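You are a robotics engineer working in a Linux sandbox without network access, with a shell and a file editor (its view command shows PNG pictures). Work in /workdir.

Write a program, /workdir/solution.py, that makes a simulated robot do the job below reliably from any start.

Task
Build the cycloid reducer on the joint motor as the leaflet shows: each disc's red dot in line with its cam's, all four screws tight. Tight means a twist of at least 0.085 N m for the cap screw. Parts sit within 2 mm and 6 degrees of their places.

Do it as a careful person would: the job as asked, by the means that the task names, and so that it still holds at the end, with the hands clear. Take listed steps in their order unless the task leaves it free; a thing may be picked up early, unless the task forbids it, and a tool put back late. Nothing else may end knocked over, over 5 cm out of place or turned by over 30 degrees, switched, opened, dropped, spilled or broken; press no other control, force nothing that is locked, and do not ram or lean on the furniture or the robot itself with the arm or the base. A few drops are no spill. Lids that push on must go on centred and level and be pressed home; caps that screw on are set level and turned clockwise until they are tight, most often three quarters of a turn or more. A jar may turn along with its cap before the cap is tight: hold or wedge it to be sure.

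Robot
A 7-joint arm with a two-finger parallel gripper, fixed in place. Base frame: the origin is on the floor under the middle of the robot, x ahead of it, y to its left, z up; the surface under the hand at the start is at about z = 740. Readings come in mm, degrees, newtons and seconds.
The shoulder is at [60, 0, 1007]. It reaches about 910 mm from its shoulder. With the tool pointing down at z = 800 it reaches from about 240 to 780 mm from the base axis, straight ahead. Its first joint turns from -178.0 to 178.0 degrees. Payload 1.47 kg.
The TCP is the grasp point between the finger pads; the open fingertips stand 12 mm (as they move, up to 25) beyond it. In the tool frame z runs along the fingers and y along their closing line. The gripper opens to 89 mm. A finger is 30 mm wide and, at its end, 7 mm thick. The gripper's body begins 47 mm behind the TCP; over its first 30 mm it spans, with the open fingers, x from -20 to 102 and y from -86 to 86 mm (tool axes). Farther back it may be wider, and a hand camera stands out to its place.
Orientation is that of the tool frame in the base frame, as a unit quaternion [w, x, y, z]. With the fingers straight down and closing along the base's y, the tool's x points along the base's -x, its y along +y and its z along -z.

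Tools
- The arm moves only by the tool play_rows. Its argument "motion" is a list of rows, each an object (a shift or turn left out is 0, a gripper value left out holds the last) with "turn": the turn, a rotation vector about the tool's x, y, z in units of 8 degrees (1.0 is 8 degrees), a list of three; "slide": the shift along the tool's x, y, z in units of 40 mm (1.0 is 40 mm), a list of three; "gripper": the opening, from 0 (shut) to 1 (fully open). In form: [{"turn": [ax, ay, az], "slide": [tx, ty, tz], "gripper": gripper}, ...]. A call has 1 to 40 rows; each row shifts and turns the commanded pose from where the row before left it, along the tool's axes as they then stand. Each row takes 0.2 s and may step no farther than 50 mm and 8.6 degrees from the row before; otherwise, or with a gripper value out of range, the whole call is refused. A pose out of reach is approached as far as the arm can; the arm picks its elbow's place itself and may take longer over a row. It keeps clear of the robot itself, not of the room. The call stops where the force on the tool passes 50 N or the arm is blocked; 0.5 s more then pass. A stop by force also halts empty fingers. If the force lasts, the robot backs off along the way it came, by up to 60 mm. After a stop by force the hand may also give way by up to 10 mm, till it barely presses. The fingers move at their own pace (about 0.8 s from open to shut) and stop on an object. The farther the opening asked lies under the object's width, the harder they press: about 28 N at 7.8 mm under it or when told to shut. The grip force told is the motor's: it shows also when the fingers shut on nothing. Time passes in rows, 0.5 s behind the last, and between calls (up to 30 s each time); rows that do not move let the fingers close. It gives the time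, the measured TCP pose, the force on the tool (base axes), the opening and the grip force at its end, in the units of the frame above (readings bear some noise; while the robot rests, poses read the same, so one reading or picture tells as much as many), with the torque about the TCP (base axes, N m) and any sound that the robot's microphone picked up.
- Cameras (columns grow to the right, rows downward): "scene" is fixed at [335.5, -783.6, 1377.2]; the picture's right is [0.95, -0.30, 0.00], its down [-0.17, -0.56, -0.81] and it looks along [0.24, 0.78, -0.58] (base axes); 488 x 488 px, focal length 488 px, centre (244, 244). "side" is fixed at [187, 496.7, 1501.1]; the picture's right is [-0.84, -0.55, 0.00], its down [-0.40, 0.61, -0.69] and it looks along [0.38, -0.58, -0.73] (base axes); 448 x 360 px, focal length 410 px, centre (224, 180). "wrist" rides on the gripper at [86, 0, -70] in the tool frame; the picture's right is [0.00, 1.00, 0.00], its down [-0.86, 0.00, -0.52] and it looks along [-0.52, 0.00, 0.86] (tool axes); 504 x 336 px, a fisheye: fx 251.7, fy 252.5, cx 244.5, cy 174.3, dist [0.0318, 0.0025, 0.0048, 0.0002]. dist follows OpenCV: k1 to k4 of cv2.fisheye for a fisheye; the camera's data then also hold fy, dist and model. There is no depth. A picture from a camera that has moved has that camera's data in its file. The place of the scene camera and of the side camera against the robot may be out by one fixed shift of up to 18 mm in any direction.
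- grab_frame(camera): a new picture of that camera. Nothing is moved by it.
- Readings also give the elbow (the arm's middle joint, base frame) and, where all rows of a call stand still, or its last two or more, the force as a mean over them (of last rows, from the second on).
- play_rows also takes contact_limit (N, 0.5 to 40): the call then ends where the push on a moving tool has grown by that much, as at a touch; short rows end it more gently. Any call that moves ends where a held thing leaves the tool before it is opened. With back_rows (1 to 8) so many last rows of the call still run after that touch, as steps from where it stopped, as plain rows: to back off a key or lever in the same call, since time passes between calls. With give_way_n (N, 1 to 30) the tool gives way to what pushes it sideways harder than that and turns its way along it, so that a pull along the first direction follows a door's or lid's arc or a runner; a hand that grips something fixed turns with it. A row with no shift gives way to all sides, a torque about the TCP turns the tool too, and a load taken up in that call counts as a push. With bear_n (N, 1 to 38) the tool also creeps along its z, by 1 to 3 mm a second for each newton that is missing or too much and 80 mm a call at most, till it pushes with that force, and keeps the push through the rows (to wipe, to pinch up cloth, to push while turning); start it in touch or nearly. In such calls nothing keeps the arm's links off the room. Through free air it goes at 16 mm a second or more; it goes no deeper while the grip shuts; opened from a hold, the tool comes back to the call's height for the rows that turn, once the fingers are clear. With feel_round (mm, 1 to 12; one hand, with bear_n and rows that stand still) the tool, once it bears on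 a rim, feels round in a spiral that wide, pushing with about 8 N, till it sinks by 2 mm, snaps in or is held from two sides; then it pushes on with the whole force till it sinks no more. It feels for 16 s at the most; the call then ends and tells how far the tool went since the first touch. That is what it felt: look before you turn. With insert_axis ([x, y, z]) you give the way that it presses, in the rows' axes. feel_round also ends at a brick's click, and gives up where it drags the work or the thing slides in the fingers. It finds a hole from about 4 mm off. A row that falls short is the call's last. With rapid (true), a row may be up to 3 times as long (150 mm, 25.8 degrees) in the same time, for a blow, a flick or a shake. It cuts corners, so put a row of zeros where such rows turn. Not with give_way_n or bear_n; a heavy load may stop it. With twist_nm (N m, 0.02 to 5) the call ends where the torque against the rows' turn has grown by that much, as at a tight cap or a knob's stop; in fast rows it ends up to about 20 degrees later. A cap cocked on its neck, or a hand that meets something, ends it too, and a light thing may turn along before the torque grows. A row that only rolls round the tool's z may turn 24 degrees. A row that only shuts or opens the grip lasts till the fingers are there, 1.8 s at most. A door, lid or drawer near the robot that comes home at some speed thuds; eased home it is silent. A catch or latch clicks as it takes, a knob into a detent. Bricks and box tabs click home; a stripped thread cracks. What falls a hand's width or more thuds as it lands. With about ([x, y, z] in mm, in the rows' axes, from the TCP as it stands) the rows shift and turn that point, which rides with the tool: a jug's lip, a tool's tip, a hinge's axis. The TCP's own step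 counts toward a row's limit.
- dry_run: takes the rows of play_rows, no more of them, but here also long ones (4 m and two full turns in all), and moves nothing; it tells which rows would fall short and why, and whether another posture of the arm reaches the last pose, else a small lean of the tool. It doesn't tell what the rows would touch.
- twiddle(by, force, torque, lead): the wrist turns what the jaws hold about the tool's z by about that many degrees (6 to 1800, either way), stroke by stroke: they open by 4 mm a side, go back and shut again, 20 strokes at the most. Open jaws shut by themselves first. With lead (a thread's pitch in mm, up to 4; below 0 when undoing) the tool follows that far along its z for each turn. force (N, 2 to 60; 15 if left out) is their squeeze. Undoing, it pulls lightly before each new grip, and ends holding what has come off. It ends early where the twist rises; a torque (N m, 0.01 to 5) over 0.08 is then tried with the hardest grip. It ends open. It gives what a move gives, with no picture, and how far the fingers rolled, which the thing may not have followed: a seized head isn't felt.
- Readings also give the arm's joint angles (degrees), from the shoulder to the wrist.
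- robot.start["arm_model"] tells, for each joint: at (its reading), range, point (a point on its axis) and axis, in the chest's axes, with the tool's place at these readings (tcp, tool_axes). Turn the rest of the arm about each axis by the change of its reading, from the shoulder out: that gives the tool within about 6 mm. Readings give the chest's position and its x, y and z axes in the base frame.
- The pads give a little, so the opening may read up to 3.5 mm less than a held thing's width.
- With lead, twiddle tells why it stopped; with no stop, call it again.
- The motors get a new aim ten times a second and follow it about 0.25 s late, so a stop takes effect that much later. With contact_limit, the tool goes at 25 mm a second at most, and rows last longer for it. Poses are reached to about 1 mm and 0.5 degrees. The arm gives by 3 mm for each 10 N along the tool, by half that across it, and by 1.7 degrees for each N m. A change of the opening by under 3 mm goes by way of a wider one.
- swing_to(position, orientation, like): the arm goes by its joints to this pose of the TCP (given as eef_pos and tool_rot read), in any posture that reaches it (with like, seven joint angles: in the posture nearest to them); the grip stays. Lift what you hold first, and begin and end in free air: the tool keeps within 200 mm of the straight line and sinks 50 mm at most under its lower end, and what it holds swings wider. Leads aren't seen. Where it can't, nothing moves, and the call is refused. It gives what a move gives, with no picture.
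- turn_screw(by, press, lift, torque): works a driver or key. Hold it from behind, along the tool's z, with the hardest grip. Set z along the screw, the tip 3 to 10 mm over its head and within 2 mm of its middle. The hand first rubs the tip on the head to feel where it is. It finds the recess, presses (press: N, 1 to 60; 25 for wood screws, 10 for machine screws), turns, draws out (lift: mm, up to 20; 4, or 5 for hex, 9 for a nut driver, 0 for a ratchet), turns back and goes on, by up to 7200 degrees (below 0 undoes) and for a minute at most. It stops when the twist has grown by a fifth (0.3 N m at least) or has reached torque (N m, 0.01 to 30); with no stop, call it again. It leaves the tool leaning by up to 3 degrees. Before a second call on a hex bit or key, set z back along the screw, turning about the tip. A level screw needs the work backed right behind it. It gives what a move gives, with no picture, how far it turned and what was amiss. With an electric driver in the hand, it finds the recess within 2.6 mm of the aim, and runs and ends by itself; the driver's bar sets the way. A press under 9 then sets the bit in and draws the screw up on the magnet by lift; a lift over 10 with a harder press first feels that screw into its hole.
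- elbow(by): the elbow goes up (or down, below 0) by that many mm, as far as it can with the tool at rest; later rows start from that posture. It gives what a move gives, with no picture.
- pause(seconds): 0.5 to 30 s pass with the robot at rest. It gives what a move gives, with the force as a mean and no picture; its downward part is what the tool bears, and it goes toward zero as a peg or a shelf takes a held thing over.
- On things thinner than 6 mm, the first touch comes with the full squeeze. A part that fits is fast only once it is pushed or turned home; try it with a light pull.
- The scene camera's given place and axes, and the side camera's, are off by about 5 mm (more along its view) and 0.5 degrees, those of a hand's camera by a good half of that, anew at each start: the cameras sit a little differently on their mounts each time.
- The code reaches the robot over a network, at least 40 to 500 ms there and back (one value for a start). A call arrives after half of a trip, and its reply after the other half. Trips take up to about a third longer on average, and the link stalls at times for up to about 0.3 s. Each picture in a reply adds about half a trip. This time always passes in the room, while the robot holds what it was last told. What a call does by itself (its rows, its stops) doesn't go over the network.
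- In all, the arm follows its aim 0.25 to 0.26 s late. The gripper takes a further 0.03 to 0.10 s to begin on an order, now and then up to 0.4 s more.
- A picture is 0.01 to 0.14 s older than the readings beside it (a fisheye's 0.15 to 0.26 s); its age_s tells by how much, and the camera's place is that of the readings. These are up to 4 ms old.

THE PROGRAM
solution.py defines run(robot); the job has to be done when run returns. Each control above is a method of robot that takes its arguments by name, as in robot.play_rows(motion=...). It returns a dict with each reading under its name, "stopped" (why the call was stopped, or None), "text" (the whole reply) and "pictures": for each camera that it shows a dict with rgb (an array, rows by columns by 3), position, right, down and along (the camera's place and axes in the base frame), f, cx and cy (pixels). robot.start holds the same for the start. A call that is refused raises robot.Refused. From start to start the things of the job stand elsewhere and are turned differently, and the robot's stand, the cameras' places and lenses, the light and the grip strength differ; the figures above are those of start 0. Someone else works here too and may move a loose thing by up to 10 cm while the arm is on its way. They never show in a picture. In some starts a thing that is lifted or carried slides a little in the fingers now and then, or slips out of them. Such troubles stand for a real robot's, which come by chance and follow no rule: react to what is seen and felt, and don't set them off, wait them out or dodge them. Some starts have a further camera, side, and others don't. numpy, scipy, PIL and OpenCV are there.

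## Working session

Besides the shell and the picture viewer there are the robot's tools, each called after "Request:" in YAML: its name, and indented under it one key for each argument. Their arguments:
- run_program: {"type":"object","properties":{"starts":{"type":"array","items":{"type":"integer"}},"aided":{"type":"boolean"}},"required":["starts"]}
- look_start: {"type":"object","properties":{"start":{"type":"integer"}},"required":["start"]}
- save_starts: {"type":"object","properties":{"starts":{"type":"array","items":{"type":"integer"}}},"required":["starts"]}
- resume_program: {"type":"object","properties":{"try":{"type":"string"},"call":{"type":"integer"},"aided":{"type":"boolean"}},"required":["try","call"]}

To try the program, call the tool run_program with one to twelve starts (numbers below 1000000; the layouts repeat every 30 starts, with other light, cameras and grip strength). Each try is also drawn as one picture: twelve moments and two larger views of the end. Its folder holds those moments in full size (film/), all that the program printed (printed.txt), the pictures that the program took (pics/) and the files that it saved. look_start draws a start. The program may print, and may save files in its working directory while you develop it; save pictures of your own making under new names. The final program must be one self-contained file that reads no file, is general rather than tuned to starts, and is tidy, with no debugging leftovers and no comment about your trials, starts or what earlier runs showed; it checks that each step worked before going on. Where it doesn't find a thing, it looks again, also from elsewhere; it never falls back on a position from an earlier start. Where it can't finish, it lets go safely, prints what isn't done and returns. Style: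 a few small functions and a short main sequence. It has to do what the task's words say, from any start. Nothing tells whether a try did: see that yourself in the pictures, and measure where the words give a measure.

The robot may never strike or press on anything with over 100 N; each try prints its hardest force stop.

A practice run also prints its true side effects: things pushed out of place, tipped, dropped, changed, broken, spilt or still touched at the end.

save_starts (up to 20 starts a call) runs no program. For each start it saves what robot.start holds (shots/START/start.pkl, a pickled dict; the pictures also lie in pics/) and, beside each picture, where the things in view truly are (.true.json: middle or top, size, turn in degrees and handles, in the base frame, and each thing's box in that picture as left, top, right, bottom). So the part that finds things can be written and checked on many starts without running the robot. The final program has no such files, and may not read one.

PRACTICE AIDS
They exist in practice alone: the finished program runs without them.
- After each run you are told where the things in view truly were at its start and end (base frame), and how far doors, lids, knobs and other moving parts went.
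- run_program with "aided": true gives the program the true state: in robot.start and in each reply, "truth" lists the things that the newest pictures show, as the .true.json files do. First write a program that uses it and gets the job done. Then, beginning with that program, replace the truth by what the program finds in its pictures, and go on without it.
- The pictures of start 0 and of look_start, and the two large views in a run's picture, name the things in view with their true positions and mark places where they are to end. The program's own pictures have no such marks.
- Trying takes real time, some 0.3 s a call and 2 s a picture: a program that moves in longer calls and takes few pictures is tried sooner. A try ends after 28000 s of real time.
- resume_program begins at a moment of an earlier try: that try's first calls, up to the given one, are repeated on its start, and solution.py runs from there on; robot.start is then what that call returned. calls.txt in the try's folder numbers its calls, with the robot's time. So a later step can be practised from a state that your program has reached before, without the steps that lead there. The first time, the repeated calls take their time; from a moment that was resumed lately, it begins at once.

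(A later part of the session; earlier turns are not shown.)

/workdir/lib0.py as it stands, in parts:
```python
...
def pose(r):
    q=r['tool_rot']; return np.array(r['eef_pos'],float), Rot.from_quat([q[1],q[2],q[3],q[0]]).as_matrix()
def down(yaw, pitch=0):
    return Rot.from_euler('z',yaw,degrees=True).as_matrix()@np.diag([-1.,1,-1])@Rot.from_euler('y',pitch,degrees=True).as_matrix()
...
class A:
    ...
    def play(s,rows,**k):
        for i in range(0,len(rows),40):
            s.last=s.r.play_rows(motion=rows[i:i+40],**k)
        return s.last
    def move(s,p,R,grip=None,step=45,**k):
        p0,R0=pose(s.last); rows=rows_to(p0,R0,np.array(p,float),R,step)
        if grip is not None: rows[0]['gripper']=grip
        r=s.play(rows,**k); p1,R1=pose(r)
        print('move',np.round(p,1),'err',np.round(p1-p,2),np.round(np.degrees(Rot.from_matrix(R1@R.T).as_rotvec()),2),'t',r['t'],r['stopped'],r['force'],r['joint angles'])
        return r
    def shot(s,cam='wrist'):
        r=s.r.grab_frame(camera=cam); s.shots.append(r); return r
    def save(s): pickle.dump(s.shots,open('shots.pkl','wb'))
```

Request:
run_program:
  starts: [0]
  aided: true

```text
start 0: the program ran to its end; ended at 58 s after 57 calls; force stops 0; side effects: none; picture: runs/003_start0/film.png
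truly, at the start (base frame, mm): brass cam middle [739.0, -217.0, 745.0], turned 78.0 degrees; cycloid disc middle [438.0, 200.0, 745.0], turned 35.0 degrees; black cam middle [743.0, -131.0, 745.0], turned 166.0 degrees; cycloid disc middle [681.0, 86.0, 745.0], turned 107.0 degrees; steel roller middle [795.0, 105.0, 762.0], turned 17.0 degrees; steel roller middle [724.0, -2.0, 762.0], turned 153.0 degrees; steel roller middle [425.0, -71.0, 762.0], turned -124.0 degrees; steel roller middle [487.0, -92.0, 762.0], turned 12.0 degrees; steel roller middle [484.0, -15.0, 762.0], turned 51.0 degrees; steel roller middle [454.0, -20.0, 762.0], turned 82.0 degrees; steel roller middle [737.0, -82.0, 762.0], turned -130.0 degrees; steel roller middle [766.0, 80.0, 762.0], turned -178.0 degrees; output flange middle [524.0, -180.0, 767.0], turned -176.0 degrees; ball bearing middle [673.0, -148.0, 745.0], turned -3.0 degrees; reducer cover middle [729.0, -311.0, 767.0], turned -161.0 degrees; cap screw middle [544.0, -367.0, 772.0], turned -90.0 degrees
truly, at the end (base frame, mm): brass cam middle [739.0, -217.0, 745.0], turned 78.0 degrees; cycloid disc middle [438.0, 200.0, 745.0], turned 35.0 degrees; black cam middle [743.0, -131.0, 745.0], turned 166.0 degrees; cycloid disc middle [681.0, 86.0, 745.0], turned 107.0 degrees; steel roller middle [795.0, 105.0, 762.0], turned 17.0 degrees; steel roller middle [724.0, -2.0, 762.0], turned 153.0 degrees; steel roller middle [425.0, -71.0, 762.0], turned -124.0 degrees; steel roller middle [487.0, -92.0, 762.0], turned 12.0 degrees; steel roller middle [484.0, -15.0, 762.0], turned 51.0 degrees; steel roller middle [454.0, -20.0, 762.0], turned 82.0 degrees; steel roller middle [737.0, -82.0, 762.0], turned -130.0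 degrees; steel roller middle [766.0, 80.0, 762.0], turned -178.0 degrees; output flange middle [524.0, -180.0, 767.0], turned -176.0 degrees; ball bearing middle [673.0, -148.0, 745.0], turned -3.0 degrees; reducer cover middle [729.0, -311.0, 767.0], turned -161.0 degrees; cap screw middle [544.0, -367.0, 772.0], turned -90.0 degrees
 101.2, 150.0]
move [ 739 -217  900] err [ 1.1 20.9  1.3] [ 0.   -0.11 -0.23] t 35.3 None [0.1, 0.2, -0.6] [-4.4, 77.1, -88.9, 22.7, 84.0, 101.5, 152.6]
move [ 739 -217  815] err [ 0.5 -0.6  0.5] [0.11 0.11 0.23] t 36.5 None [-1.1, -0.3, 0.2] [2.0, 85.3, -91.5, 36.9, 88.4, 94.8, 144.8]
move [ 739 -217  900] err [-3.8  1.5 -3.5] [-0.11 -0.11  0.11] t 37.6 None [0.0, 0.8, -0.1] [-5.2, 77.8, -90.6, 24.0, 85.5, 101.3, 150.1]
move [ 673 -148  900] err [ 2.7 -1.5  2.2] [-0.11  0.    0.  ] t 39.1 None [0.5, 0.9, 0.2] [28.6, 79.6, -99.4, 73.0, 82.5, 101.9, 133.9]
move [ 673 -148  815] err [ 1.2 -0.5  1.2] [ 0.    0.11 -0.11] t 40.1 None [-0.2, 0.5, 0.2] [31.3, 87.1, -95.2, 78.8, 88.1, 95.8, 132.4]
move [ 673 -148  900] err [-0.4  0.6  3.9] [0.   0.11 0.  ] t 41.2 None [0.0, 0.8, 0.1] [29.3, 79.9, -100.2, 74.0, 82.8, 102.5, 133.6]
move [ 524 -180  900] err [-3.5  3.  -3. ] [ 0.   -0.23  0.  ] t 42.7 None [0.0, 0.0, 0.1] [45.9, 83.2, -105.9, 111.8, 77.8, 102.0, 112.0]
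move [ 524 -180  830] err [ 0.3 -1.4 -0.7] [ 0.23  0.11 -0.11] t 43.7 None [-0.2, -0.3, -0.8] [46.2, 87.5, -98.7, 114.0, 84.1, 97.1, 111.7]
move [ 524 -180  900] err [-0.2  1.7 -1.3] [ 0.   -0.11  0.11] t 44.8 None [-0.4, 0.7, 0.6] [45.3, 83.0, -105.9, 110.7, 77.7, 102.2, 112.2]
move [ 729 -311  900] err [-23.2  19.2  -3.4] [0. 0. 0.] t 47.1 None [-0.3, 0.3, 1.0] [-13.3, 77.9, -90.9, 21.7, 86.3, 101.6, 144.6]
move [ 729 -311  840] err [-17.9  14.4  36.6] [-0.34 -0.46 -0.11] t 48.9 None [0.1, -0.6, 0.5] [-14.1, 79.0, -86.0, 20.7, 82.4, 98.3, 145.1]
move [ 729 -311  900] err [-18.   14.1 -22. ] [-0.34 -0.57 -0.11] t 49.8 None [1.1, -0.3, -0.3] [-13.4, 78.8, -86.1, 22.0, 82.3, 98.3, 144.5]
move [ 524 -387  900] err [2.9 4.3 0.8] [ 0.23 -0.11  0.11] t 52.3 None [0.4, 0.9, 0.1] [10.2, 68.0, -88.1, 83.7, 68.1, 90.8, 106.6]
move [ 524 -387  840] err [-1.2 -2.5 -0.8] [-0.11  0.11 -0.23] t 54.0 None [0.0, -0.1, -0.4] [10.1, 72.7, -84.4, 87.0, 72.2, 85.4, 105.0]
move [ 524 -387  900] err [0.7 2.3 0.6] [-0.23 -0.11  0.23] t 55.1 None [0.4, 0.3, -1.0] [10.4, 67.4, -87.5, 84.3, 67.2, 89.6, 106.4]
move [ 660 -410  900] err [-21.6   3.1   0.1] [0.23 0.11 0.11] t 56.7 None [-0.4, -0.2, -0.6] [-25.3, 75.3, -76.4, 20.2, 72.2, 99.4, 134.7]
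move [ 660 -410  900] err [-21.6   2.8   0.7] [ 0.23  0.   -0.23] t 57.4 None [-0.2, -0.7, -0.3] [-25.1, 75.2, -76.3, 20.5, 72.2, 99.3, 134.8]
move [ 660 -410  900] err [-21.7   2.7   0.5] [ 0.23  0.   -0.23] t 58.3 None [-1.0, -0.6, -0.1] [-25.1, 75.2, -76.3, 20.5, 72.2, 99.3, 134.8]
```

```bash
cd /workdir; ls runs/003_start0 runs/003_start0/pics | head -80; cat runs/003_start0/printed.txt | cut -c1-900 | head -70; cat runs/003_start0/calls.txt | head -20 | cut -c1-200
```

```text
runs/003_start0:
calls.txt
film
film.png
pics
printed.txt
shots.pkl
solution.py

runs/003_start0/pics:
000_scene.json
000_scene.png
000_side.json
000_side.png
000_wrist.json
000_wrist.png
002_wrist.json
002_wrist.png
004_wrist.json
004_wrist.png
006_wrist.json
006_wrist.png
009_wrist.json
009_wrist.png
011_wrist.json
011_wrist.png
013_wrist.json
013_wrist.png
015_wrist.json
015_wrist.png
018_wrist.json
018_wrist.png
020_wrist.json
020_wrist.png
022_wrist.json
022_wrist.png
025_wrist.json
025_wrist.png
027_wrist.json
027_wrist.png
032_wrist.json
032_wrist.png
037_wrist.json
037_wrist.png
042_wrist.json
042_wrist.png
046_wrist.json
046_wrist.png
051_wrist.json
051_wrist.png
056_wrist.json
056_wrist.png
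061_wrist.json
061_wrist.png
065_wrist.json
065_wrist.png
['Refused', 'start']
move [ 560  -60 1000] err [-3.2  0.1 -0.9] [-0.11  0.11 -0.11] t 1.8 None [-0.5, -0.4, -0.1] [-24.4, 5.1, 18.3, 105.8, -1.8, 69.5, 174.6]
t: 1.8
eef_pos: [556.8, -59.9, 999.1]
tool_rot: [-0.001, 0.001, 1.0, -0.001]
force: [-0.5, -0.4, -0.1]
moment: [0.02, -0.02, 0.03]
grip_width: 88.9
gripper_force: 0.1
joint angles: [-24.4, 5.1, 18.3, 105.8, -1.8, 69.5, 174.6]
elbow: [134.8, -17.6, 1293.1]
joints allow a turn about the tool's z of: [0.0, -350.0]
chest position: [0.0, -0.1, 1007.1]
chest axes: [[1.0, 0.0, 0.0], [0.0, 1.0, 0.0], [0.0, 0.0, 1.0]]
dict_keys(['stopped', 'text', 't', 'eef_pos', 'tool_rot', 'force', 'moment', 'grip_width', 'gripper_force', 'joint angles', 'elbow', "joints allow a turn about the tool's z of", 'chest position', 'chest axes', 'truth', 'pictures']) dict_keys([])
taken
dict_keys(['stopped', 'text', 'taken', 'truth', 'pictures']) dict_keys(['wrist'])
[{'name': 'brass cam', 'centre': [739.0, -217.0, 745.0], 'size': [20.0, 20.0, 10.0], 'yaw': 78.0, 'tilt': 0, 'foot_top_z': [740.0, 750.0]}, {'name': 'cycloid disc', 'centre': [438.0, 200.0, 745.0], 'size': [59.0, 60.0, 10.0], 'yaw': 35.0, 'tilt': 0, 'foot_top_z': [740.0, 750.0]}, {'name': 'black cam', 'centre': [743.0, -131.0, 745.0], 'size': [20.0, 20.0, 10.0], 'yaw': 166.0, 'tilt': 0, 'foot_top_z': [740.0, 750.0]}, {'name': 'cycloid disc', 'centre': [681.0, 86.0, 745.0], 'size': [59.0, 60.0, 10.0], 'yaw': 107.0, 'tilt': 0, 'foot_top_z': [740.0, 750.0]}, {'name': 'steel roller', 'centre': [795.0, 105.0, 762.0], 'size': [12.0, 12.0, 44.0], 'yaw': 17.0, 'tilt': 0, 'foot_top_z': [740.0, 784.0]}, {'name': 'steel roller', 'centre': [724.0, -2.0, 762.0], 'size': [12.0, 12.0, 44.0], 'yaw': 153.0, 'tilt': 0, 'foot_top_z': [740.0, 784.0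]}, {'name': 'steel roller', 'centre': [425.0, -71.0, 762.0]
move [ 770 -150  900] err [ 1.2 -0.8  4.9] [ 0.22 -0.21  0.13] t 3.6 None [1.5, 0.7, 1.4] [-20.0, 51.0, 14.1, 55.6, -9.5, 64.5, 171.3]
move [ 790 -150  980] err [ 0.  -0.6 -4. ] [-0.24  0.07  0.08] t 4.9 None [-1.6, -0.3, -0.8] [-18.1, 51.9, 13.4, 43.7, -8.4, 70.5, 170.6]
move [770 -50 900] err [ 1.9  3.3 -0.8] [0.   0.02 0.  ] t 6.3 None [0.3, -0.7, -0.3] [-3.4, 46.1, -1.0, 63.8, 1.5, 60.2, 175.4]
move [790 -50 980] err [ 0.3 -0.4 -0.2] [ 0.13  0.18 -0.1 ] t 7.4 None [0.6, -1.2, 0.0] [-3.6, 45.3, -1.4, 53.6, 2.5, 66.3, 174.9]
move [770  50 900] err [-2.5 -4.4  2.7] [ 0.01 -0.44 -0.11] t 8.7 None [0.1, -1.8, 0.6] [18.1, 46.4, -23.5, 66.0, 18.7, 60.5, 175.2]
move [790  50 980] err [0.5 4.2 1.1] [-0.14  0.18  0.21] t 10.2 None [0.3, -0.1, 0.0] [19.0, 48.5, -29.6, 52.3, 23.0, 68.9, 175.4]
move [600 -70 900] err [ 1.3  0.7 -0.3] [ 0.11  0.   -0.11] t 12.1 None [-0.9, -0.1, -0.3] [24.9, 21.9, -36.4, 104.8, 15.2, 58.2, 162.4]
move [600 -70 860] err [-0.7  0.3 -1.1] [ 0.    0.11 -0.11] t 13.1 None [0.4, -0.2, -1.2] [24.0, 25.0, -35.0, 107.7, 17.7, 52.9, 160.8]
move [600 -70 860] err [ 2.4 -0.8 -0.4] [0.   0.16 0.32] t 16.2 None [0.2, 0.4, 0.0] [10.4, 22.6, -19.9, 107.2, 9.6, 51.9, 75.7]
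move [600 -70 860] err [ 0.2  0.1 -1.2] [ 0.11 -0.34 -0.23] t 19.3 None [-0.5, 0.1, -0.4] [23.6, 24.7, -34.6, 108.0, 17.6, 52.2, 160.9]
move [600 -70 860] err [ 0.3 -0.7 -1.1] [ 0.08 -0.25 44.1 ] t 22.1 None [0.2, -0.6, 0.3] [51.9, 87.1, -102.0, 101.9, 84.8, 101.1, 175.2]
move [600 -70 900] err [-0.9  0.9  1.4] [-0.11  0.11 -0.34] t 24.8 None [-0.4, 0.6, -0.2] [51.6, 82.0, -104.1, 99.4, 79.4, 102.4, 130.4]
move [681  86 900] err [ 0.4  1.4 -2.2] [-0.11  0.11  0.11] t 26.4 None [-0.4, 0.5, -0.8] [51.3, 81.8, -101.7, 75.2, 84.7, 103.3, 154.5]
move [681  86 800] err [ 2.1 -1.4  0.8] [-0.11  0.    0.11] t 27.6 None [0.6, 0.6, 0.2] [53.5, 89.6, -95.7, 80.4, 90.4, 95.7, 153.0]
move [681  86 900] err [-4.5  2.6  1.4] [-0.11  0.    0.11] t 28.8 None [0.0, -0.3, -1.2] [52.4, 81.7, -102.1, 76.7, 84.3, 103.5, 154.1]
move [ 743 -131  900] err [ 1.8  0.4 -2.8] [0.23 0.   0.11] t 31.4 None [-0.2, -0.1, -0.7] [11.9, 78.2, -93.7, 41.1, 85.1, 101.4, 149.9]
move [ 743 -131  815] err [-1.4  0.7  0.6] [ 0.23 -0.23  0.23] t 32.3 None [0.8, 0.0, 1.2] [18.3, 86.0, -93.3, 52.7, 89.1, 95.1, 145.2]
move [ 743 -131  900] err [-0.2 -3.4 -0.5] [-0.34  0.11 -0.46] t 34.2 None [0.4, 0.6, 0.5] [11.9, 77.8, -93.2, 41.4, 84.0, 101.2, 150.0]
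move [ 739 -217  900] err [ 1.1 20.9  1.3] [ 0.   -0.11 -0.23] t 35.3 None [0.1, 0.2, -0.6] [-4.4, 77.1, -88.9, 22.7, 84.0, 101.5, 152.6]
move [ 739 -217  815] err [ 0.5 -0.6  0.5] [0.11 0.11 0.23] t 36.5 None [-1.1, -0.3, 0.2] [2.0, 85.3, -91.5, 36.9, 88.4, 94.8, 144.8]
move [ 739 -217  900] err [-3.8  1.5 -3.5] [-0.11 -0.11  0.11] t 37.6 None [0.0, 0.8, -0.1] [-5.2, 77.8, -90.6, 24.0, 85.5, 101.3, 150.1]
move [ 673 -148  900] err [ 2.7 -1.5  2.2] [-0.11  0.    0.  ] t 39.1 None [0.5, 0.9, 0.2] [28.6, 79.6, -99.4, 73.0, 82.5, 101.9, 133.9]
move [ 673 -148  815] err [ 1.2 -0.5  1.2] [ 0.    0.11 -0.11] t 40.1 None [-0.2, 0.5, 0.2] [31.3, 87.1, -95.2, 78.8, 88.1, 95.8, 132.4]
move [ 673 -148  900] err [-0.4  0.6  3.9] [0.   0.11 0.  ] t 41.2 None [0.0, 0.8, 0.1] [29.3, 79.9, -100.2, 74.0, 82.8, 102.5, 133.6]
move [ 524 -180  900] err [-3.5  3.  -3. ] [ 0.   -0.23  0.  ] t 42.7 None [0.0, 0.0, 0.1] [45.9, 83.2, -105.9, 111.8, 77.8, 102.0, 112.0]
move [ 524 -180  830] err [ 0.3 -1.4 -0.7] [ 0.23  0.11 -0.11] t 43.7 None [-0.2, -0.3, -0.8] [46.2, 87.5, -98.7, 114.0, 84.1, 97.1, 111.7]
move [ 524 -180  900] err [-0.2  1.7 -1.3] [ 0.   -0.11  0.11] t 44.8 None [-0.4, 0.7, 0.6] [45.3, 83.0, -105.9, 110.7, 77.7, 102.2, 112.2]
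move [ 729 -311  900] err [-23.2  19.2  -3.4] [0. 0. 0.] t 47.1 None [-0.3, 0.3, 1.0] [-13.3, 77.9, -90.9, 21.7, 86.3, 101.6, 144.6]
move [ 729 -311  840] err [-17.9  14.4  36.6] [-0.34 -0.46 -0.11] t 48.9 None [0.1, -0.6, 0.5] [-14.1, 79.0, -86.0, 20.7, 82.4, 98.3, 145.1]
move [ 729 -311  900] err [-18.   14.1 -22. ] [-0.34 -0.57 -0.11] t 49.8 None [1.1, -0.3, -0.3] [-13.4, 78.8, -86.1, 22.0, 82.3, 98.3, 144.5]
move [ 524 -387  900] err [2.9 4.3 0.8] [ 0.23 -0.11  0.11] t 52.3 None [0.4, 0.9, 0.1] [10.2, 68.0, -88.1, 83.7, 68.1, 90.8, 106.6]
move [ 524 -387  840] err [-1.2 -2.5 -0.8] [-0.11  0.11 -0.23] t 54.0 None [0.0, -0.1, -0.4] [10.1, 72.7, -84.4, 87.0, 72.2, 85.4, 105.0]
move [ 524 -387  900] err [0.7 2.3 0.6] [-0.23 -0.11  0.23] t 55.1 None [0.4, 0.3, -1.0] [10.4, 67.4, -87.5, 84.3, 67.2, 89.6, 106.4]
move [ 660 -410  900] err [-21.6   3.1   0.1] [0.23 0.11 0.11] t 56.7 None [-0.4, -0.2, -0.6] [-25.3, 75.3, -76.4, 20.2, 72.2, 99.4, 134.7]
move [ 660 -410  900] err [-21.6   2.8   0.7] [ 0.23  0.   -0.23] t 57.4 None [-0.2, -0.7, -0.3] [-25.1, 75.2, -76.3, 20.5, 72.2, 99.3, 134.8]
move [ 660 -410  900] err [-21.7   2.7   0.5] [ 0.23  0.   -0.23] t 58.3 None [-1.0, -0.6, -0.1] [-25.1, 75.2, -76.3, 20.5, 72.2, 99.3, 134.8]
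1 1.8 s play_rows
2 1.8 s grab_frame
3 3.6 s play_rows
4 3.7 s grab_frame
5 4.9 s play_rows
6 5.0 s grab_frame
7 6.3 s play_rows
8 6.4 s grab_frame
9 7.4 s play_rows
10 7.5 s grab_frame
11 8.7 s play_rows
12 8.8 s grab_frame
13 10.2 s play_rows
14 10.3 s grab_frame
15 12.1 s play_rows
16 12.2 s grab_frame
17 13.1 s play_rows
18 13.2 s grab_frame
19 16.2 s play_rows
20 16.3 s grab_frame
```

View /workdir/runs/003_start0/film.png

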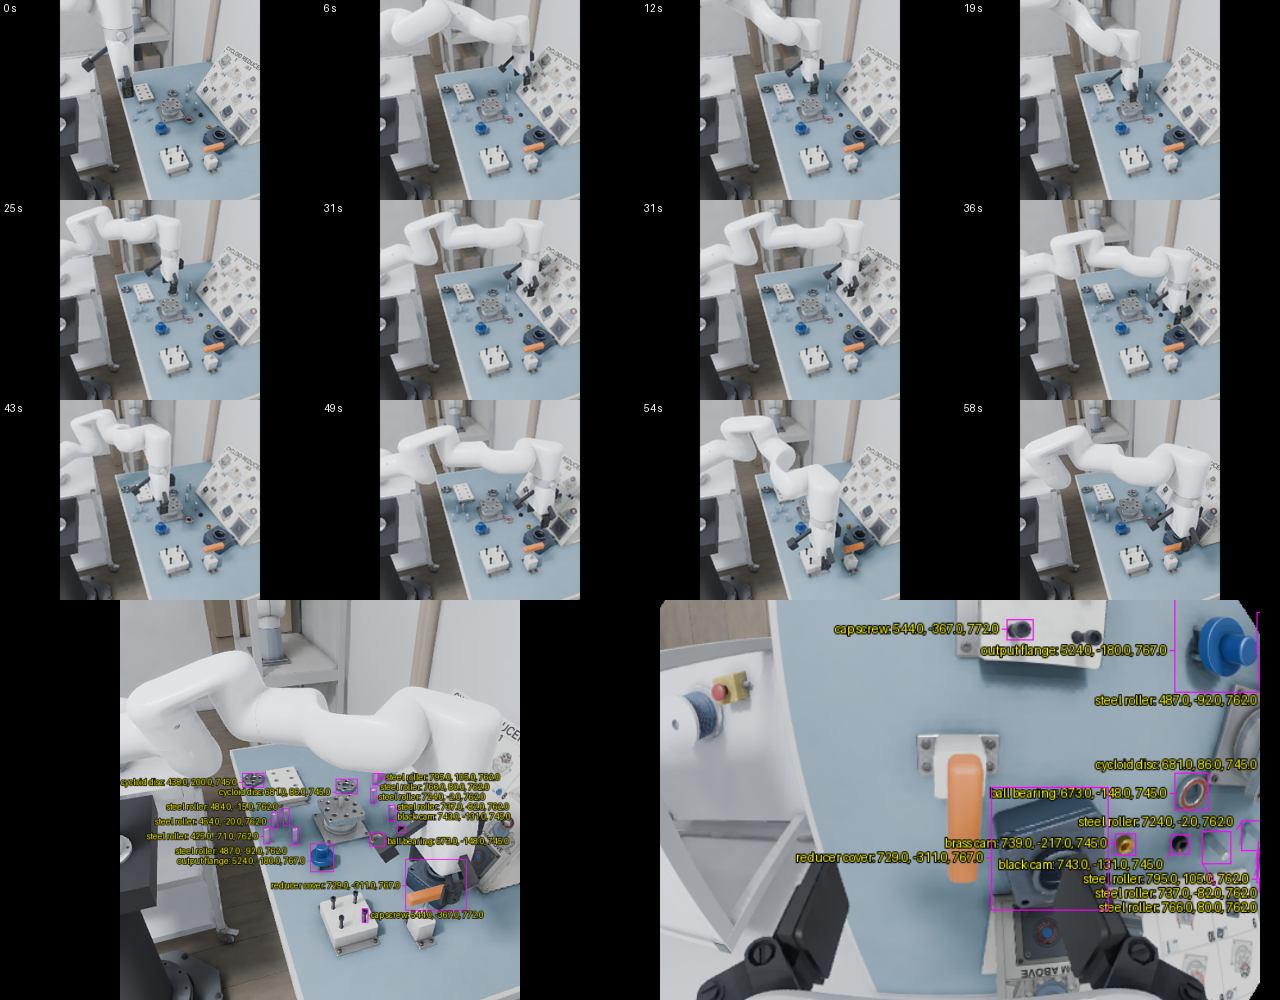

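```bash
cd /workdir; cat > rect.py <<'E'
import numpy as np, cv2, json
def project(c,P):
    d=np.asarray(P,float)-np.array(c['position'])
    x=d@np.array(c['right']);y=d@np.array(c['down']);z=d@np.array(c['along'])
    if c.get('model')=='fisheye':
        r=np.hypot(x,y)+1e-9;th=np.arctan2(r,z);k=c['dist'];t2=th*th
        s=th*(1+t2*(k[0]+t2*(k[1]+t2*(k[2]+t2*k[3]))))/r
        return np.stack([c['f']*x*s+c['cx'],c['fy']*y*s+c['cy']],-1)
    return np.stack([c['f']*x/z+c['cx'],c['f']*y/z+c['cy']],-1)
def load(p):
    c=json.load(open(p+'.json'));c['rgb']=cv2.imread(p+'.png')[:,:,::-1].copy();return c
def plane(c,o,u,v,w,h,res):
    a,b=np.meshgrid(np.arange(-w/2,w/2,res),np.arange(-h/2,h/2,res))
    P=np.array(o)+a[...,None]*np.array(u)+b[...,None]*np.array(v)
    uv=project(c,P).astype(np.float32)
    return cv2.remap(c['rgb'],uv[...,0],uv[...,1],cv2.INTER_CUBIC)
E
python3 - <<'E'
from rect import *
ims=[]
for n in ('004','009','013','006','011','015'):
    c=load(f'runs/003_start0/pics/{n}_wrist'); ims.append(cv2.resize(c['rgb'][::-1,::-1],None,fx=1.3,fy=1.3,interpolation=cv2.INTER_CUBIC))
cv2.imwrite('v/a.png',np.vstack([np.hstack(ims[:3][::-1]),np.hstack(ims[3:][::-1])])[:,:,::-1])
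ims=[]
for n in ('018','020','022','027','032','037','042','046','051','056','061','065'):
    c=load(f'runs/003_start0/pics/{n}_wrist'); ims.append(cv2.resize(c['rgb'],None,fx=1.3,fy=1.3,interpolation=cv2.INTER_CUBIC))
cv2.imwrite('v/b.png',np.vstack([np.hstack(ims[i:i+3]) for i in (0,3,6,9)])[:,:,::-1])
E
```

```text
(no output)
```

View /workdir/v/a.png

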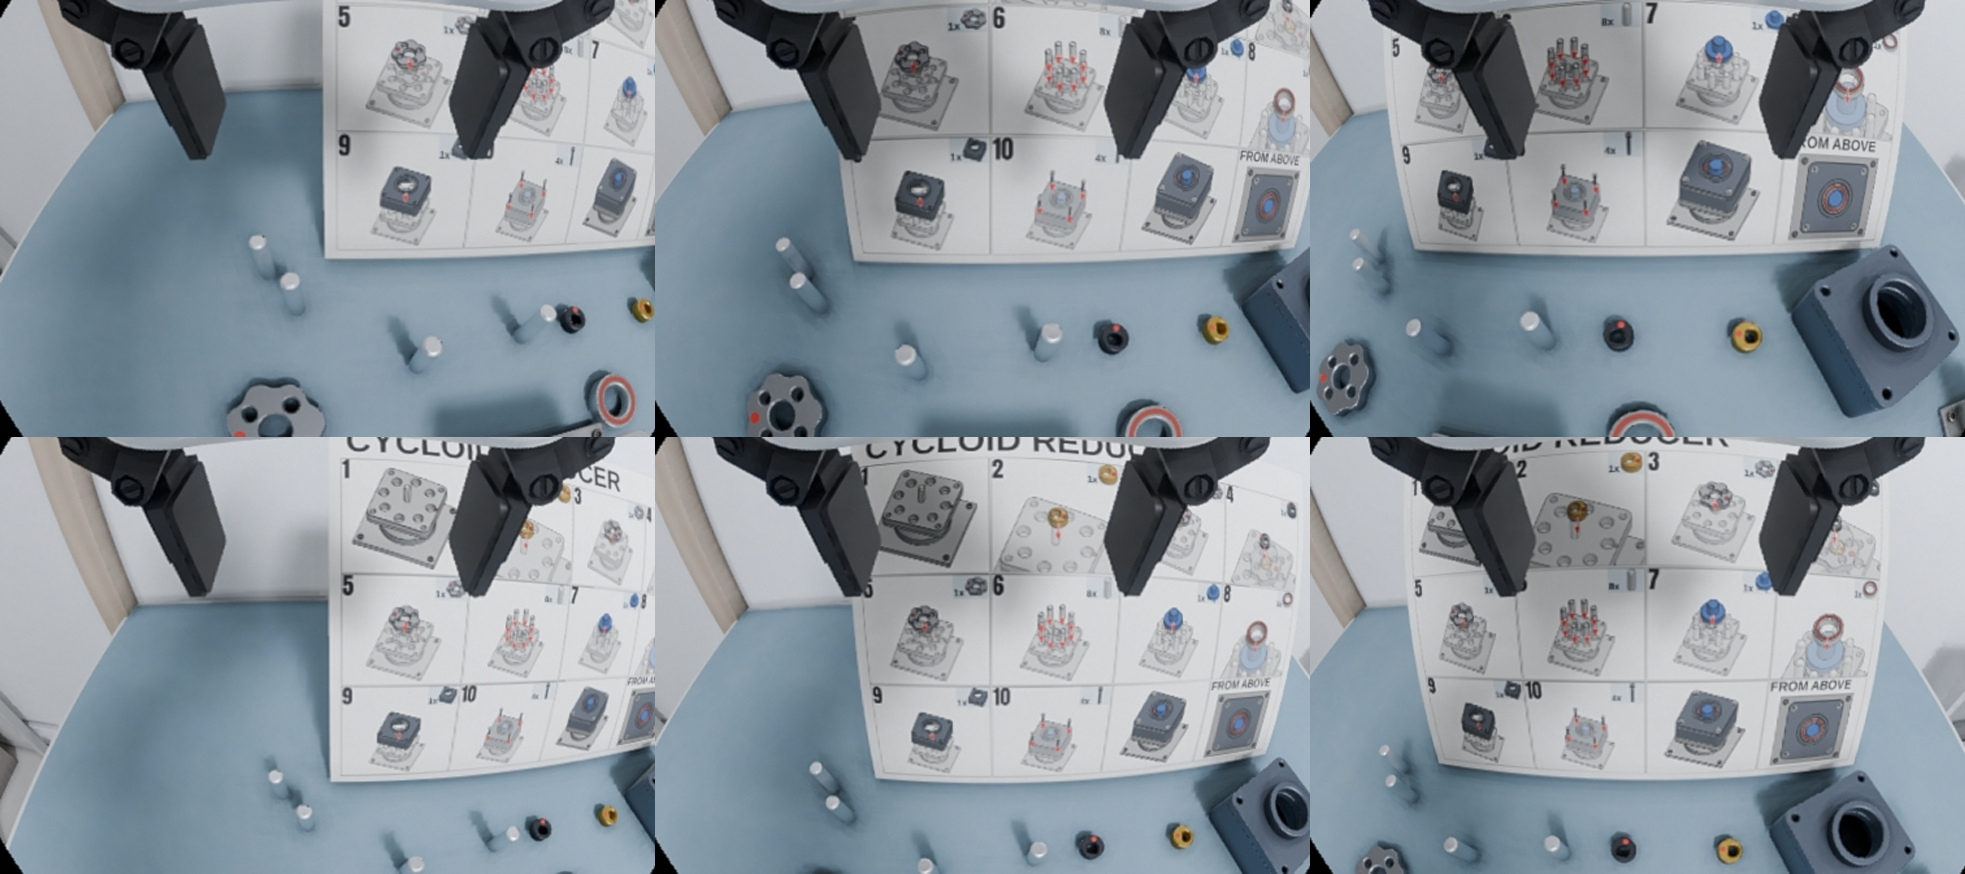

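View /workdir/v/b.png

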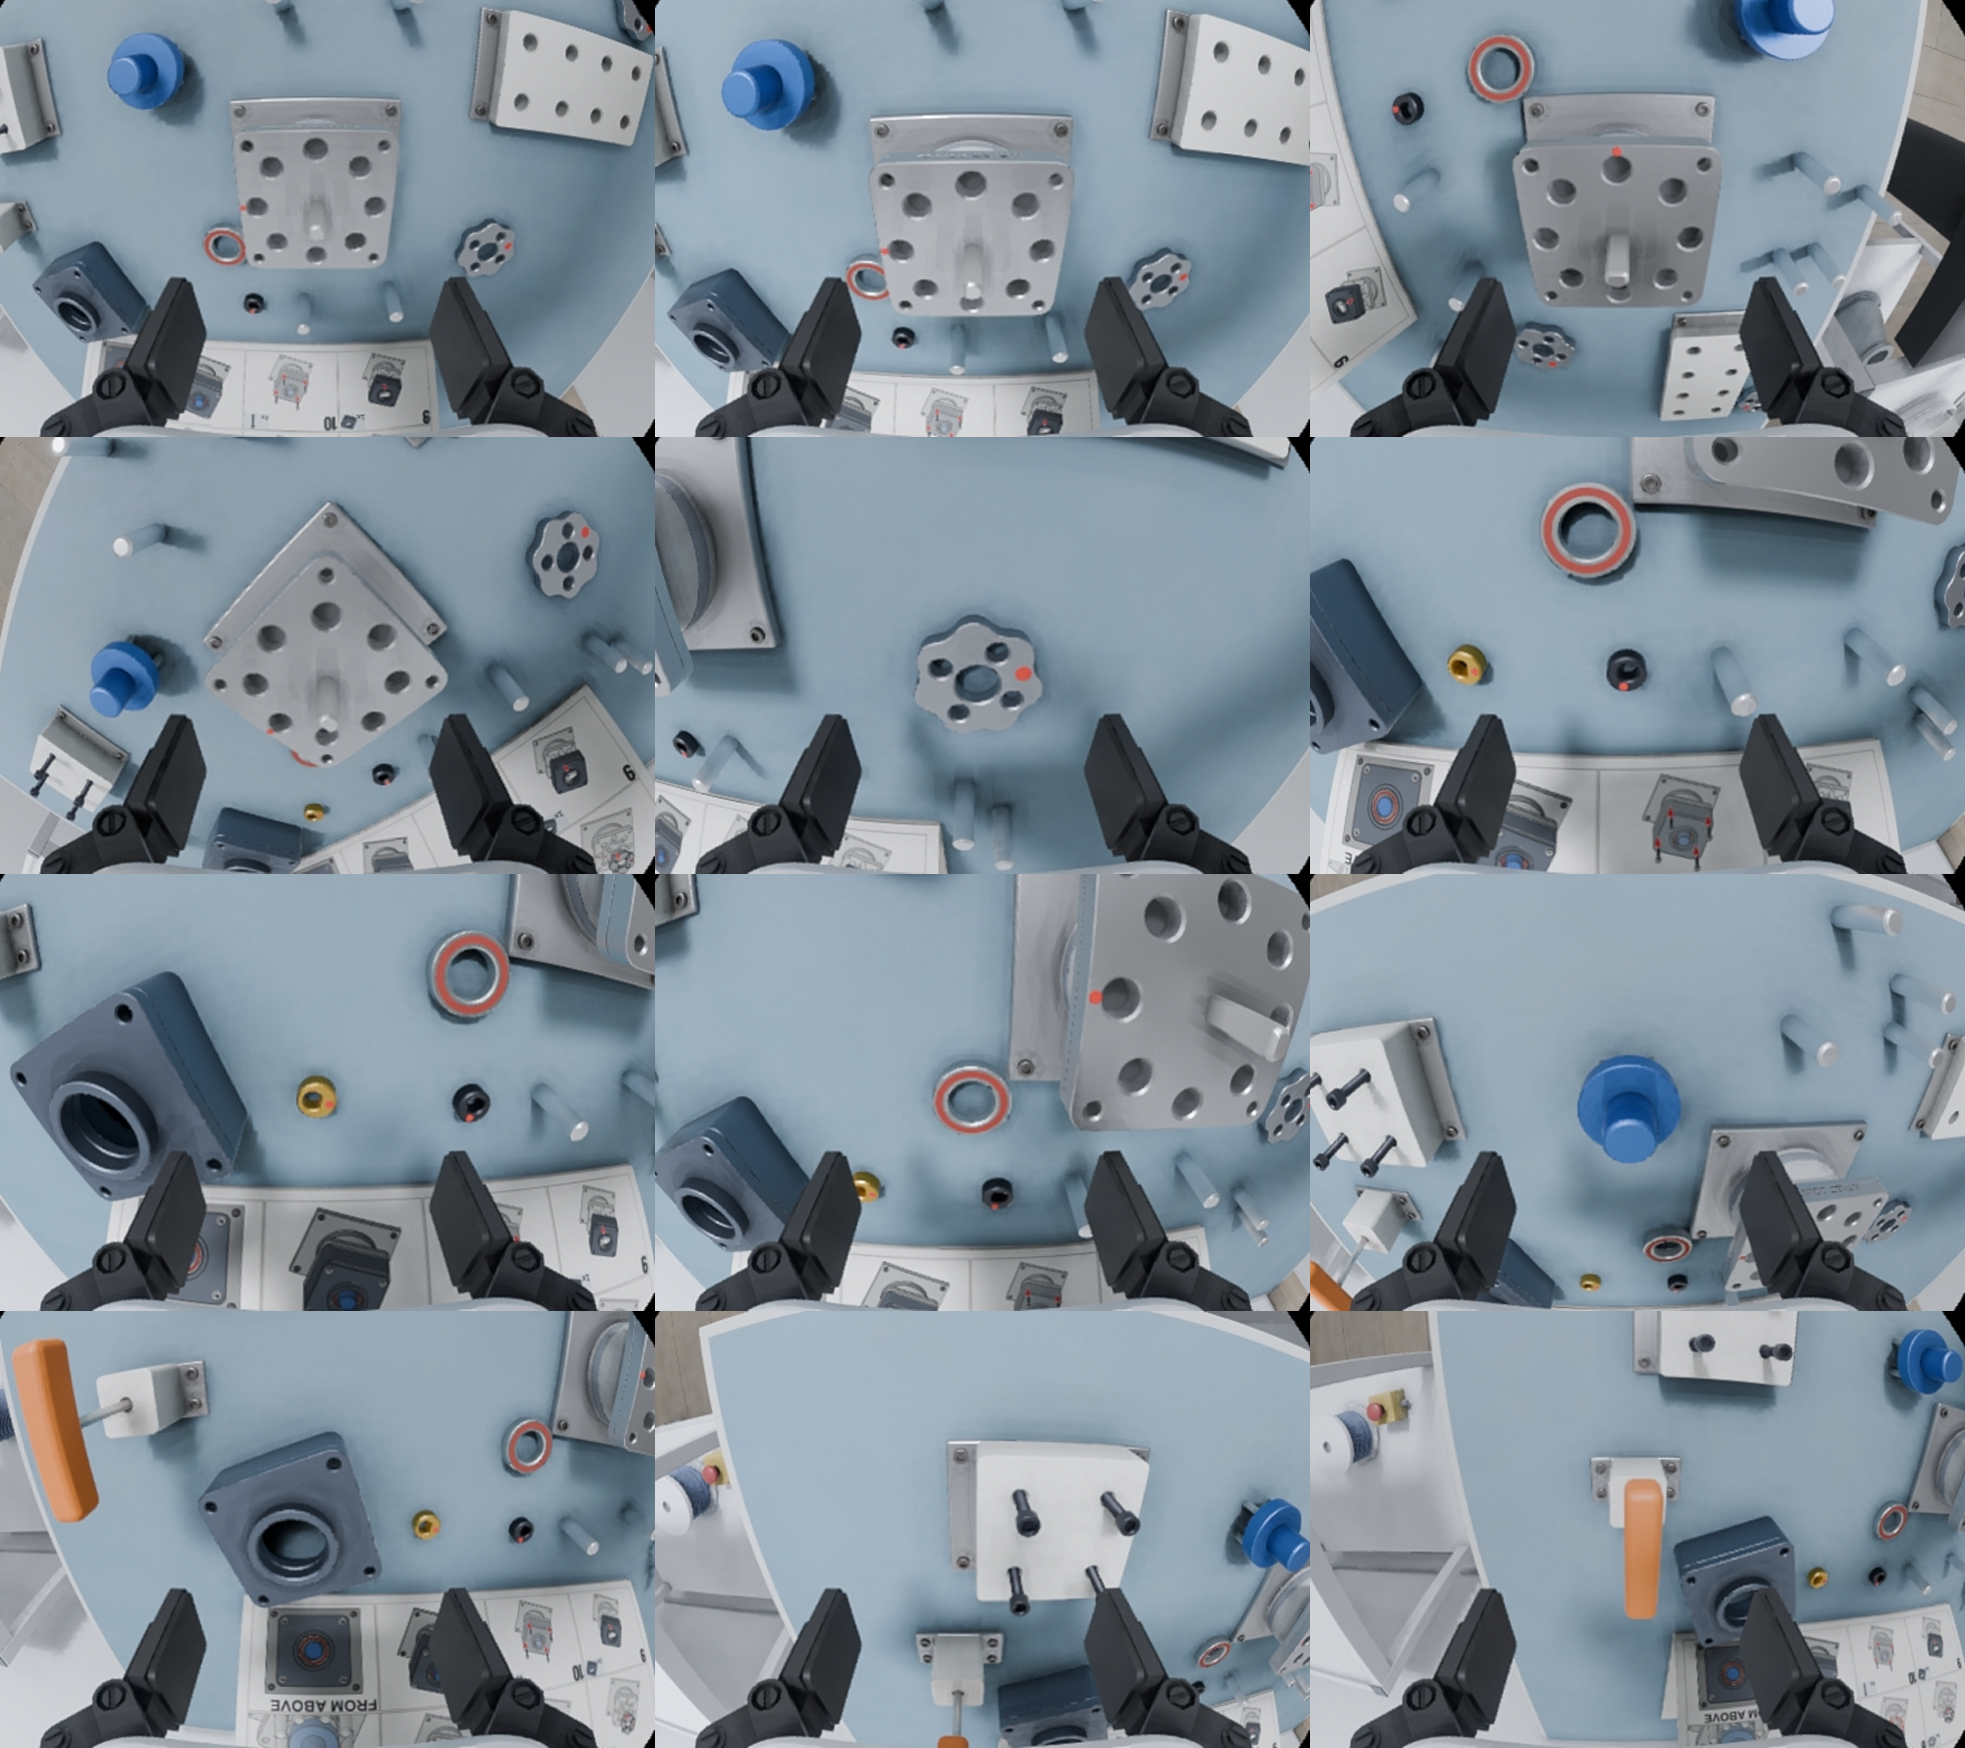

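```bash
cd /workdir; python3 - <<'E'
from rect import *
def ray(c,u,v):
    x=(u-c['cx'])/c['f'];y=(v-c['cy'])/c['fy'];rd=np.hypot(x,y);th=rd;k=c['dist']
    for i in range(20):
        t2=th*th; th=rd/(1+t2*(k[0]+t2*(k[1]+t2*(k[2]+t2*k[3]))))
    return np.sin(th)*(x*np.array(c['right'])+y*np.array(c['down']))/rd+np.cos(th)*np.array(c['along'])
def tri(obs):
    A=np.zeros((3,3));b=np.zeros(3)
    for c,u,v in obs:
        d=ray(c,u,v);M=np.eye(3)-np.outer(d,d);A+=M;b+=M@np.array(c['position'])
    return np.linalg.solve(A,b)
L=lambda n:load(f'runs/003_start0/pics/{n}_wrist')
def f(x,y,col,row): return 503-(x-655*col)/1.3, 335-(y-437*row)/1.3
print('BL',tri([(L('013'),*f(325,258,0,0)),(L('009'),*f(855,261,1,0)),(L('004'),*f(1413,252,2,0))]))
print('BR',tri([(L('011'),*f(1270,750,1,1)),(L('006'),*f(1853,765,2,1)),(L('004'),*f(1877,246,2,0))]))
print('1',tri([(L('015'),*f(345,472,0,1)),(L('011'),*f(869,488,1,1))]))
print('5',tri([(L('015'),*f(345,587,0,1)),(L('011'),*f(868,586,1,1)),(L('006'),*f(1418,587,2,1))]))
def g(x,y,col,row): return (x-655*col)/1.3,(y-437*row)/1.3
print('dot',tri([(L('018'),*g(243,208,0,0)),(L('020'),*g(884,251,1,0)),(L('022'),*g(1616,152,2,0)),(L('046'),*g(1096,997,1,2))]))
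print('tip',tri([(L('018'),*g(317,235,0,0)),(L('020'),*g(972,291,1,0)),(L('022'),*g(1616,279,2,0)),(L('046'),*g(1273,1043,1,2))]))
E
```

```text
BL [802.51296696  57.60776032 749.30152579]
BR [ 796.06829727 -337.59295464  770.8343008 ]
1 [945.08293576  47.9261465  958.68698383]
5 [896.26457795  47.58918739 890.14659285]
dot [ 606.75923464 -113.69377597  797.36143941]
tip [607.10872169 -69.49236406 825.42856533]
```

```bash
cd /workdir; cat lib0.py > solution.py; cat >> solution.py <<'E'
def show(tag,r): print(tag,r['t'],r['eef_pos'],np.round(np.degrees(Rot.from_matrix(pose(r)[1]).as_rotvec()),1),r['force'],r['grip_width'],r['gripper_force'],r['stopped'])
def run(robot):
    a=A(robot)
    a.move([500,100,1000],down(10))
    for s in (222,137,55):
        for y in ((210,112,10,-88) if s!=137 else (-88,10,112,210)):
            c=np.array([700+.56*s,y,747+.83*s])+142*np.array([-.83,0,.56])
            R=down(0,-25); a.move(c-R@[86,0,-70],R,step=25); robot.pause(seconds=0.5); a.shot()
    a.move([560,0,960],down(30))
    a.move([560,340,900],down(180))
    a.move([560,340,800],down(180))
    for i in range(3): show('zero',a.play([{}]))
    for i in range(8): show('+.3y',a.play([dict(slide=[0,.3/40,0])]))
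    for i in range(8): show('-.3y',a.play([dict(slide=[0,-.3/40,0])]))
    for i in range(4): show('+1x',a.play([dict(slide=[1/40,0,0])]))
    for i in range(4): show('-1x',a.play([dict(slide=[-1/40,0,0])]))
    show('+40y',a.play([dict(slide=[0,1,0])]))
    for i in range(3): show('pause',robot.pause(seconds=0.5))
    show('-40y',a.play([dict(slide=[0,-1,0])]))
    for i in range(3): show('zero',a.play([{}]))
    for g in (1,.85,.7,.55,.4,.25,.12,0):
        show('g',a.play([dict(gripper=g)]))
        a.move([560,340,772],down(180)); a.shot()
        r=a.play([dict(slide=[0,0,2/40])]*15,contact_limit=3); show('touch %s'%g,r); print(r['text'].split('\n')[0])
        show('zero',a.play([{},{}]))
        a.move([560,340,772],down(180))
    print(r['text'])
    print(robot.dry_run(motion=[dict(slide=[10,0,0])]))
    a.save()
E
```

```text
(no output)
```

Request:
run_program:
  starts: [16]

```text
start 16: the program ran to its end; ended at 145 s after 124 calls; force stops 0; side effects: none; picture: runs/004_start16/film.png
truly, at the start (base frame, mm): brass cam middle [418.0, 193.0, 745.0], turned 116.0 degrees; cycloid disc middle [629.0, 45.0, 745.0], turned 20.0 degrees; black cam middle [656.0, -36.0, 745.0], turned -134.0 degrees; cycloid disc middle [351.0, 427.0, 745.0], turned 100.0 degrees; steel roller middle [672.0, 305.0, 762.0], turned 125.0 degrees; steel roller middle [501.0, 470.0, 762.0], turned 9.0 degrees; steel roller middle [329.0, 495.0, 762.0], turned 10.0 degrees; steel roller middle [369.0, 263.0, 762.0], turned -108.0 degrees; steel roller middle [500.0, 238.0, 762.0], turned 103.0 degrees; steel roller middle [699.0, 48.0, 762.0], turned 41.0 degrees; steel roller middle [657.0, 127.0, 762.0], turned -147.0 degrees; steel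 roller middle [423.0, 35.0, 762.0], turned -122.0 degrees; output flange middle [379.0, -35.0, 767.0], turned -73.0 degrees; ball bearing middle [384.0, 99.0, 745.0], turned 106.0 degrees; reducer cover middle [573.0, -74.0, 767.0], turned -9.0 degrees; cap screw middle [444.0, -167.0, 772.0], turned -90.0 degrees
truly, at the end (base frame, mm): brass cam middle [418.0, 193.0, 745.0], turned 116.0 degrees; cycloid disc middle [629.0, 45.0, 745.0], turned 20.0 degrees; black cam middle [656.0, -36.0, 745.0], turned -134.0 degrees; cycloid disc middle [351.0, 427.0, 745.0], turned 100.0 degrees; steel roller middle [672.0, 305.0, 762.0], turned 125.0 degrees; steel roller middle [501.0, 470.0, 762.0], turned 9.0 degrees; steel roller middle [329.0, 495.0, 762.0], turned 10.0 degrees; steel roller middle [369.0, 263.0, 762.0], turned -108.0 degrees; steel roller middle [500.0, 238.0, 762.0], turned 103.0 degrees; steel roller middle [699.0, 48.0, 762.0], turned 41.0 degrees; steel roller middle [657.0, 127.0, 762.0], turned -147.0 degrees; steel roller middle [423.0, 35.0, 762.0], turned -122.0 degrees; output flange middle [379.0, -35.0, 767.0], turned -73.0 degrees; ball bearing middle [384.0, 99.0, 745.0], turned 106.0 degrees; reducer cover middle [573.0, -74.0, 767.0], turned -9.0 degrees; cap screw middle [444.0, -167.0, 772.0], turned -90.0 degrees
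w's line, as far along as the tool got
t: 129.6
zero 130.8 [560.4, 341.0, 765.2] [180.    0.2   0.2] [-0.7, 0.6, -0.6] 21.9 0.1 None
move [560 340 772] err [-0.1 -0.9 -1. ] [ 0.    0.   -0.46] t 131.7 None [-0.1, 0.4, 0.3] [-95.6, -79.5, 98.7, 88.8, 79.2, 81.8, -2.3]
g 132.9 [560.2, 339.0, 771.5] [180.   -0.7   0. ] [-0.8, -0.1, -0.6] 11.0 0.1 None
move [560 340 772] err [0.4 0.5 0.9] [0.   0.   0.11] t 133.9 None [-0.7, 0.1, -0.1] [-95.7, -79.4, 98.6, 88.5, 79.0, 81.9, -2.6]
touch 0.12 136.1 [559.2, 340.6, 765.1] [180.    0.2   0. ] [-0.5, -0.1, -0.2] 11.0 0.1 stopped in row 6: the force on the tool changed by as much as was asked; the commanded pose now lies on the row's line, as far along as the tool got
t: 136.1
zero 137.3 [559.2, 340.6, 765.1] [180.    0.2   0. ] [0.2, -0.3, 0.4] 11.0 0.0 None
move [560 340 772] err [ 1.  -0.4  0.3] [0.   0.   0.11] t 138.2 None [-0.5, -0.5, 0.2] [-95.8, -79.2, 98.8, 88.4, 78.9, 81.7, -2.7]
g 139.4 [561.1, 339.4, 771.4] [180.    0.2   0. ] [0.7, 1.0, -0.6] 0.0 18.5 None
move [560 340 772] err [0.2 0.5 0.7] [0.   0.   0.11] t 140.4 None [-0.1, -0.7, 0.7] [-95.7, -79.2, 98.8, 88.5, 78.9, 81.7, -2.6]
touch 0 142.7 [559.2, 340.6, 764.4] [180.    0.2   0. ] [-0.6, 0.3, 1.2] 0.0 18.5 stopped in row 6: the force on the tool changed by as much as was asked; the commanded pose now lies on the row's line, as far along as the tool got
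t: 142.7
zero 143.8 [559.2, 340.7, 764.4] [180.    0.2   0. ] [-0.4, -1.4, -0.2] 0.0 18.3 None
move [560 340 772] err [ 0.3 -1.   0.3] [0.   0.   0.11] t 144.8 None [0.0, -0.1, -0.7] [-95.7, -79.0, 98.9, 88.7, 78.8, 81.5, -2.8]
t: 142.7
eef_pos: [559.2, 340.6, 764.4]
tool_rot: [0.0, 1.0, 0.001, 0.0]
force: [-0.6, 0.3, 1.2]
moment: [0.02, -0.01, -0.03]
grip_width: 0.0
gripper_force: 18.5
joint angles: [-95.6, -79.7, 99.4, 88.7, 79.4, 81.0, -2.7]
elbow: [143.1, 284.9, 1051.0]
joints allow a turn about the tool's z of: [170.0, -200.0]
chest position: [-0.1, 0.0, 1006.9]
chest axes: [[1.0, 0.0, 0.0], [0.0, 1.0, 0.0], [0.0, 0.0, 1.0]]
stopped in row 6: the force on the tool changed by as much as was asked; the commanded pose now lies on the row's line, as far along as the tool got
{'stopped': None, 'text': 'would fall short: row 1 (row 1: the arm is stretched; short by 262.0 mm and 0.0 degrees; no clear posture reaches the last pose from here)', 'would fall short': 'row 1 (row 1: the arm is stretched; short by 262.0 mm and 0.0 degrees; no clear posture reaches the last pose from here)', 'pictures': {}}
```

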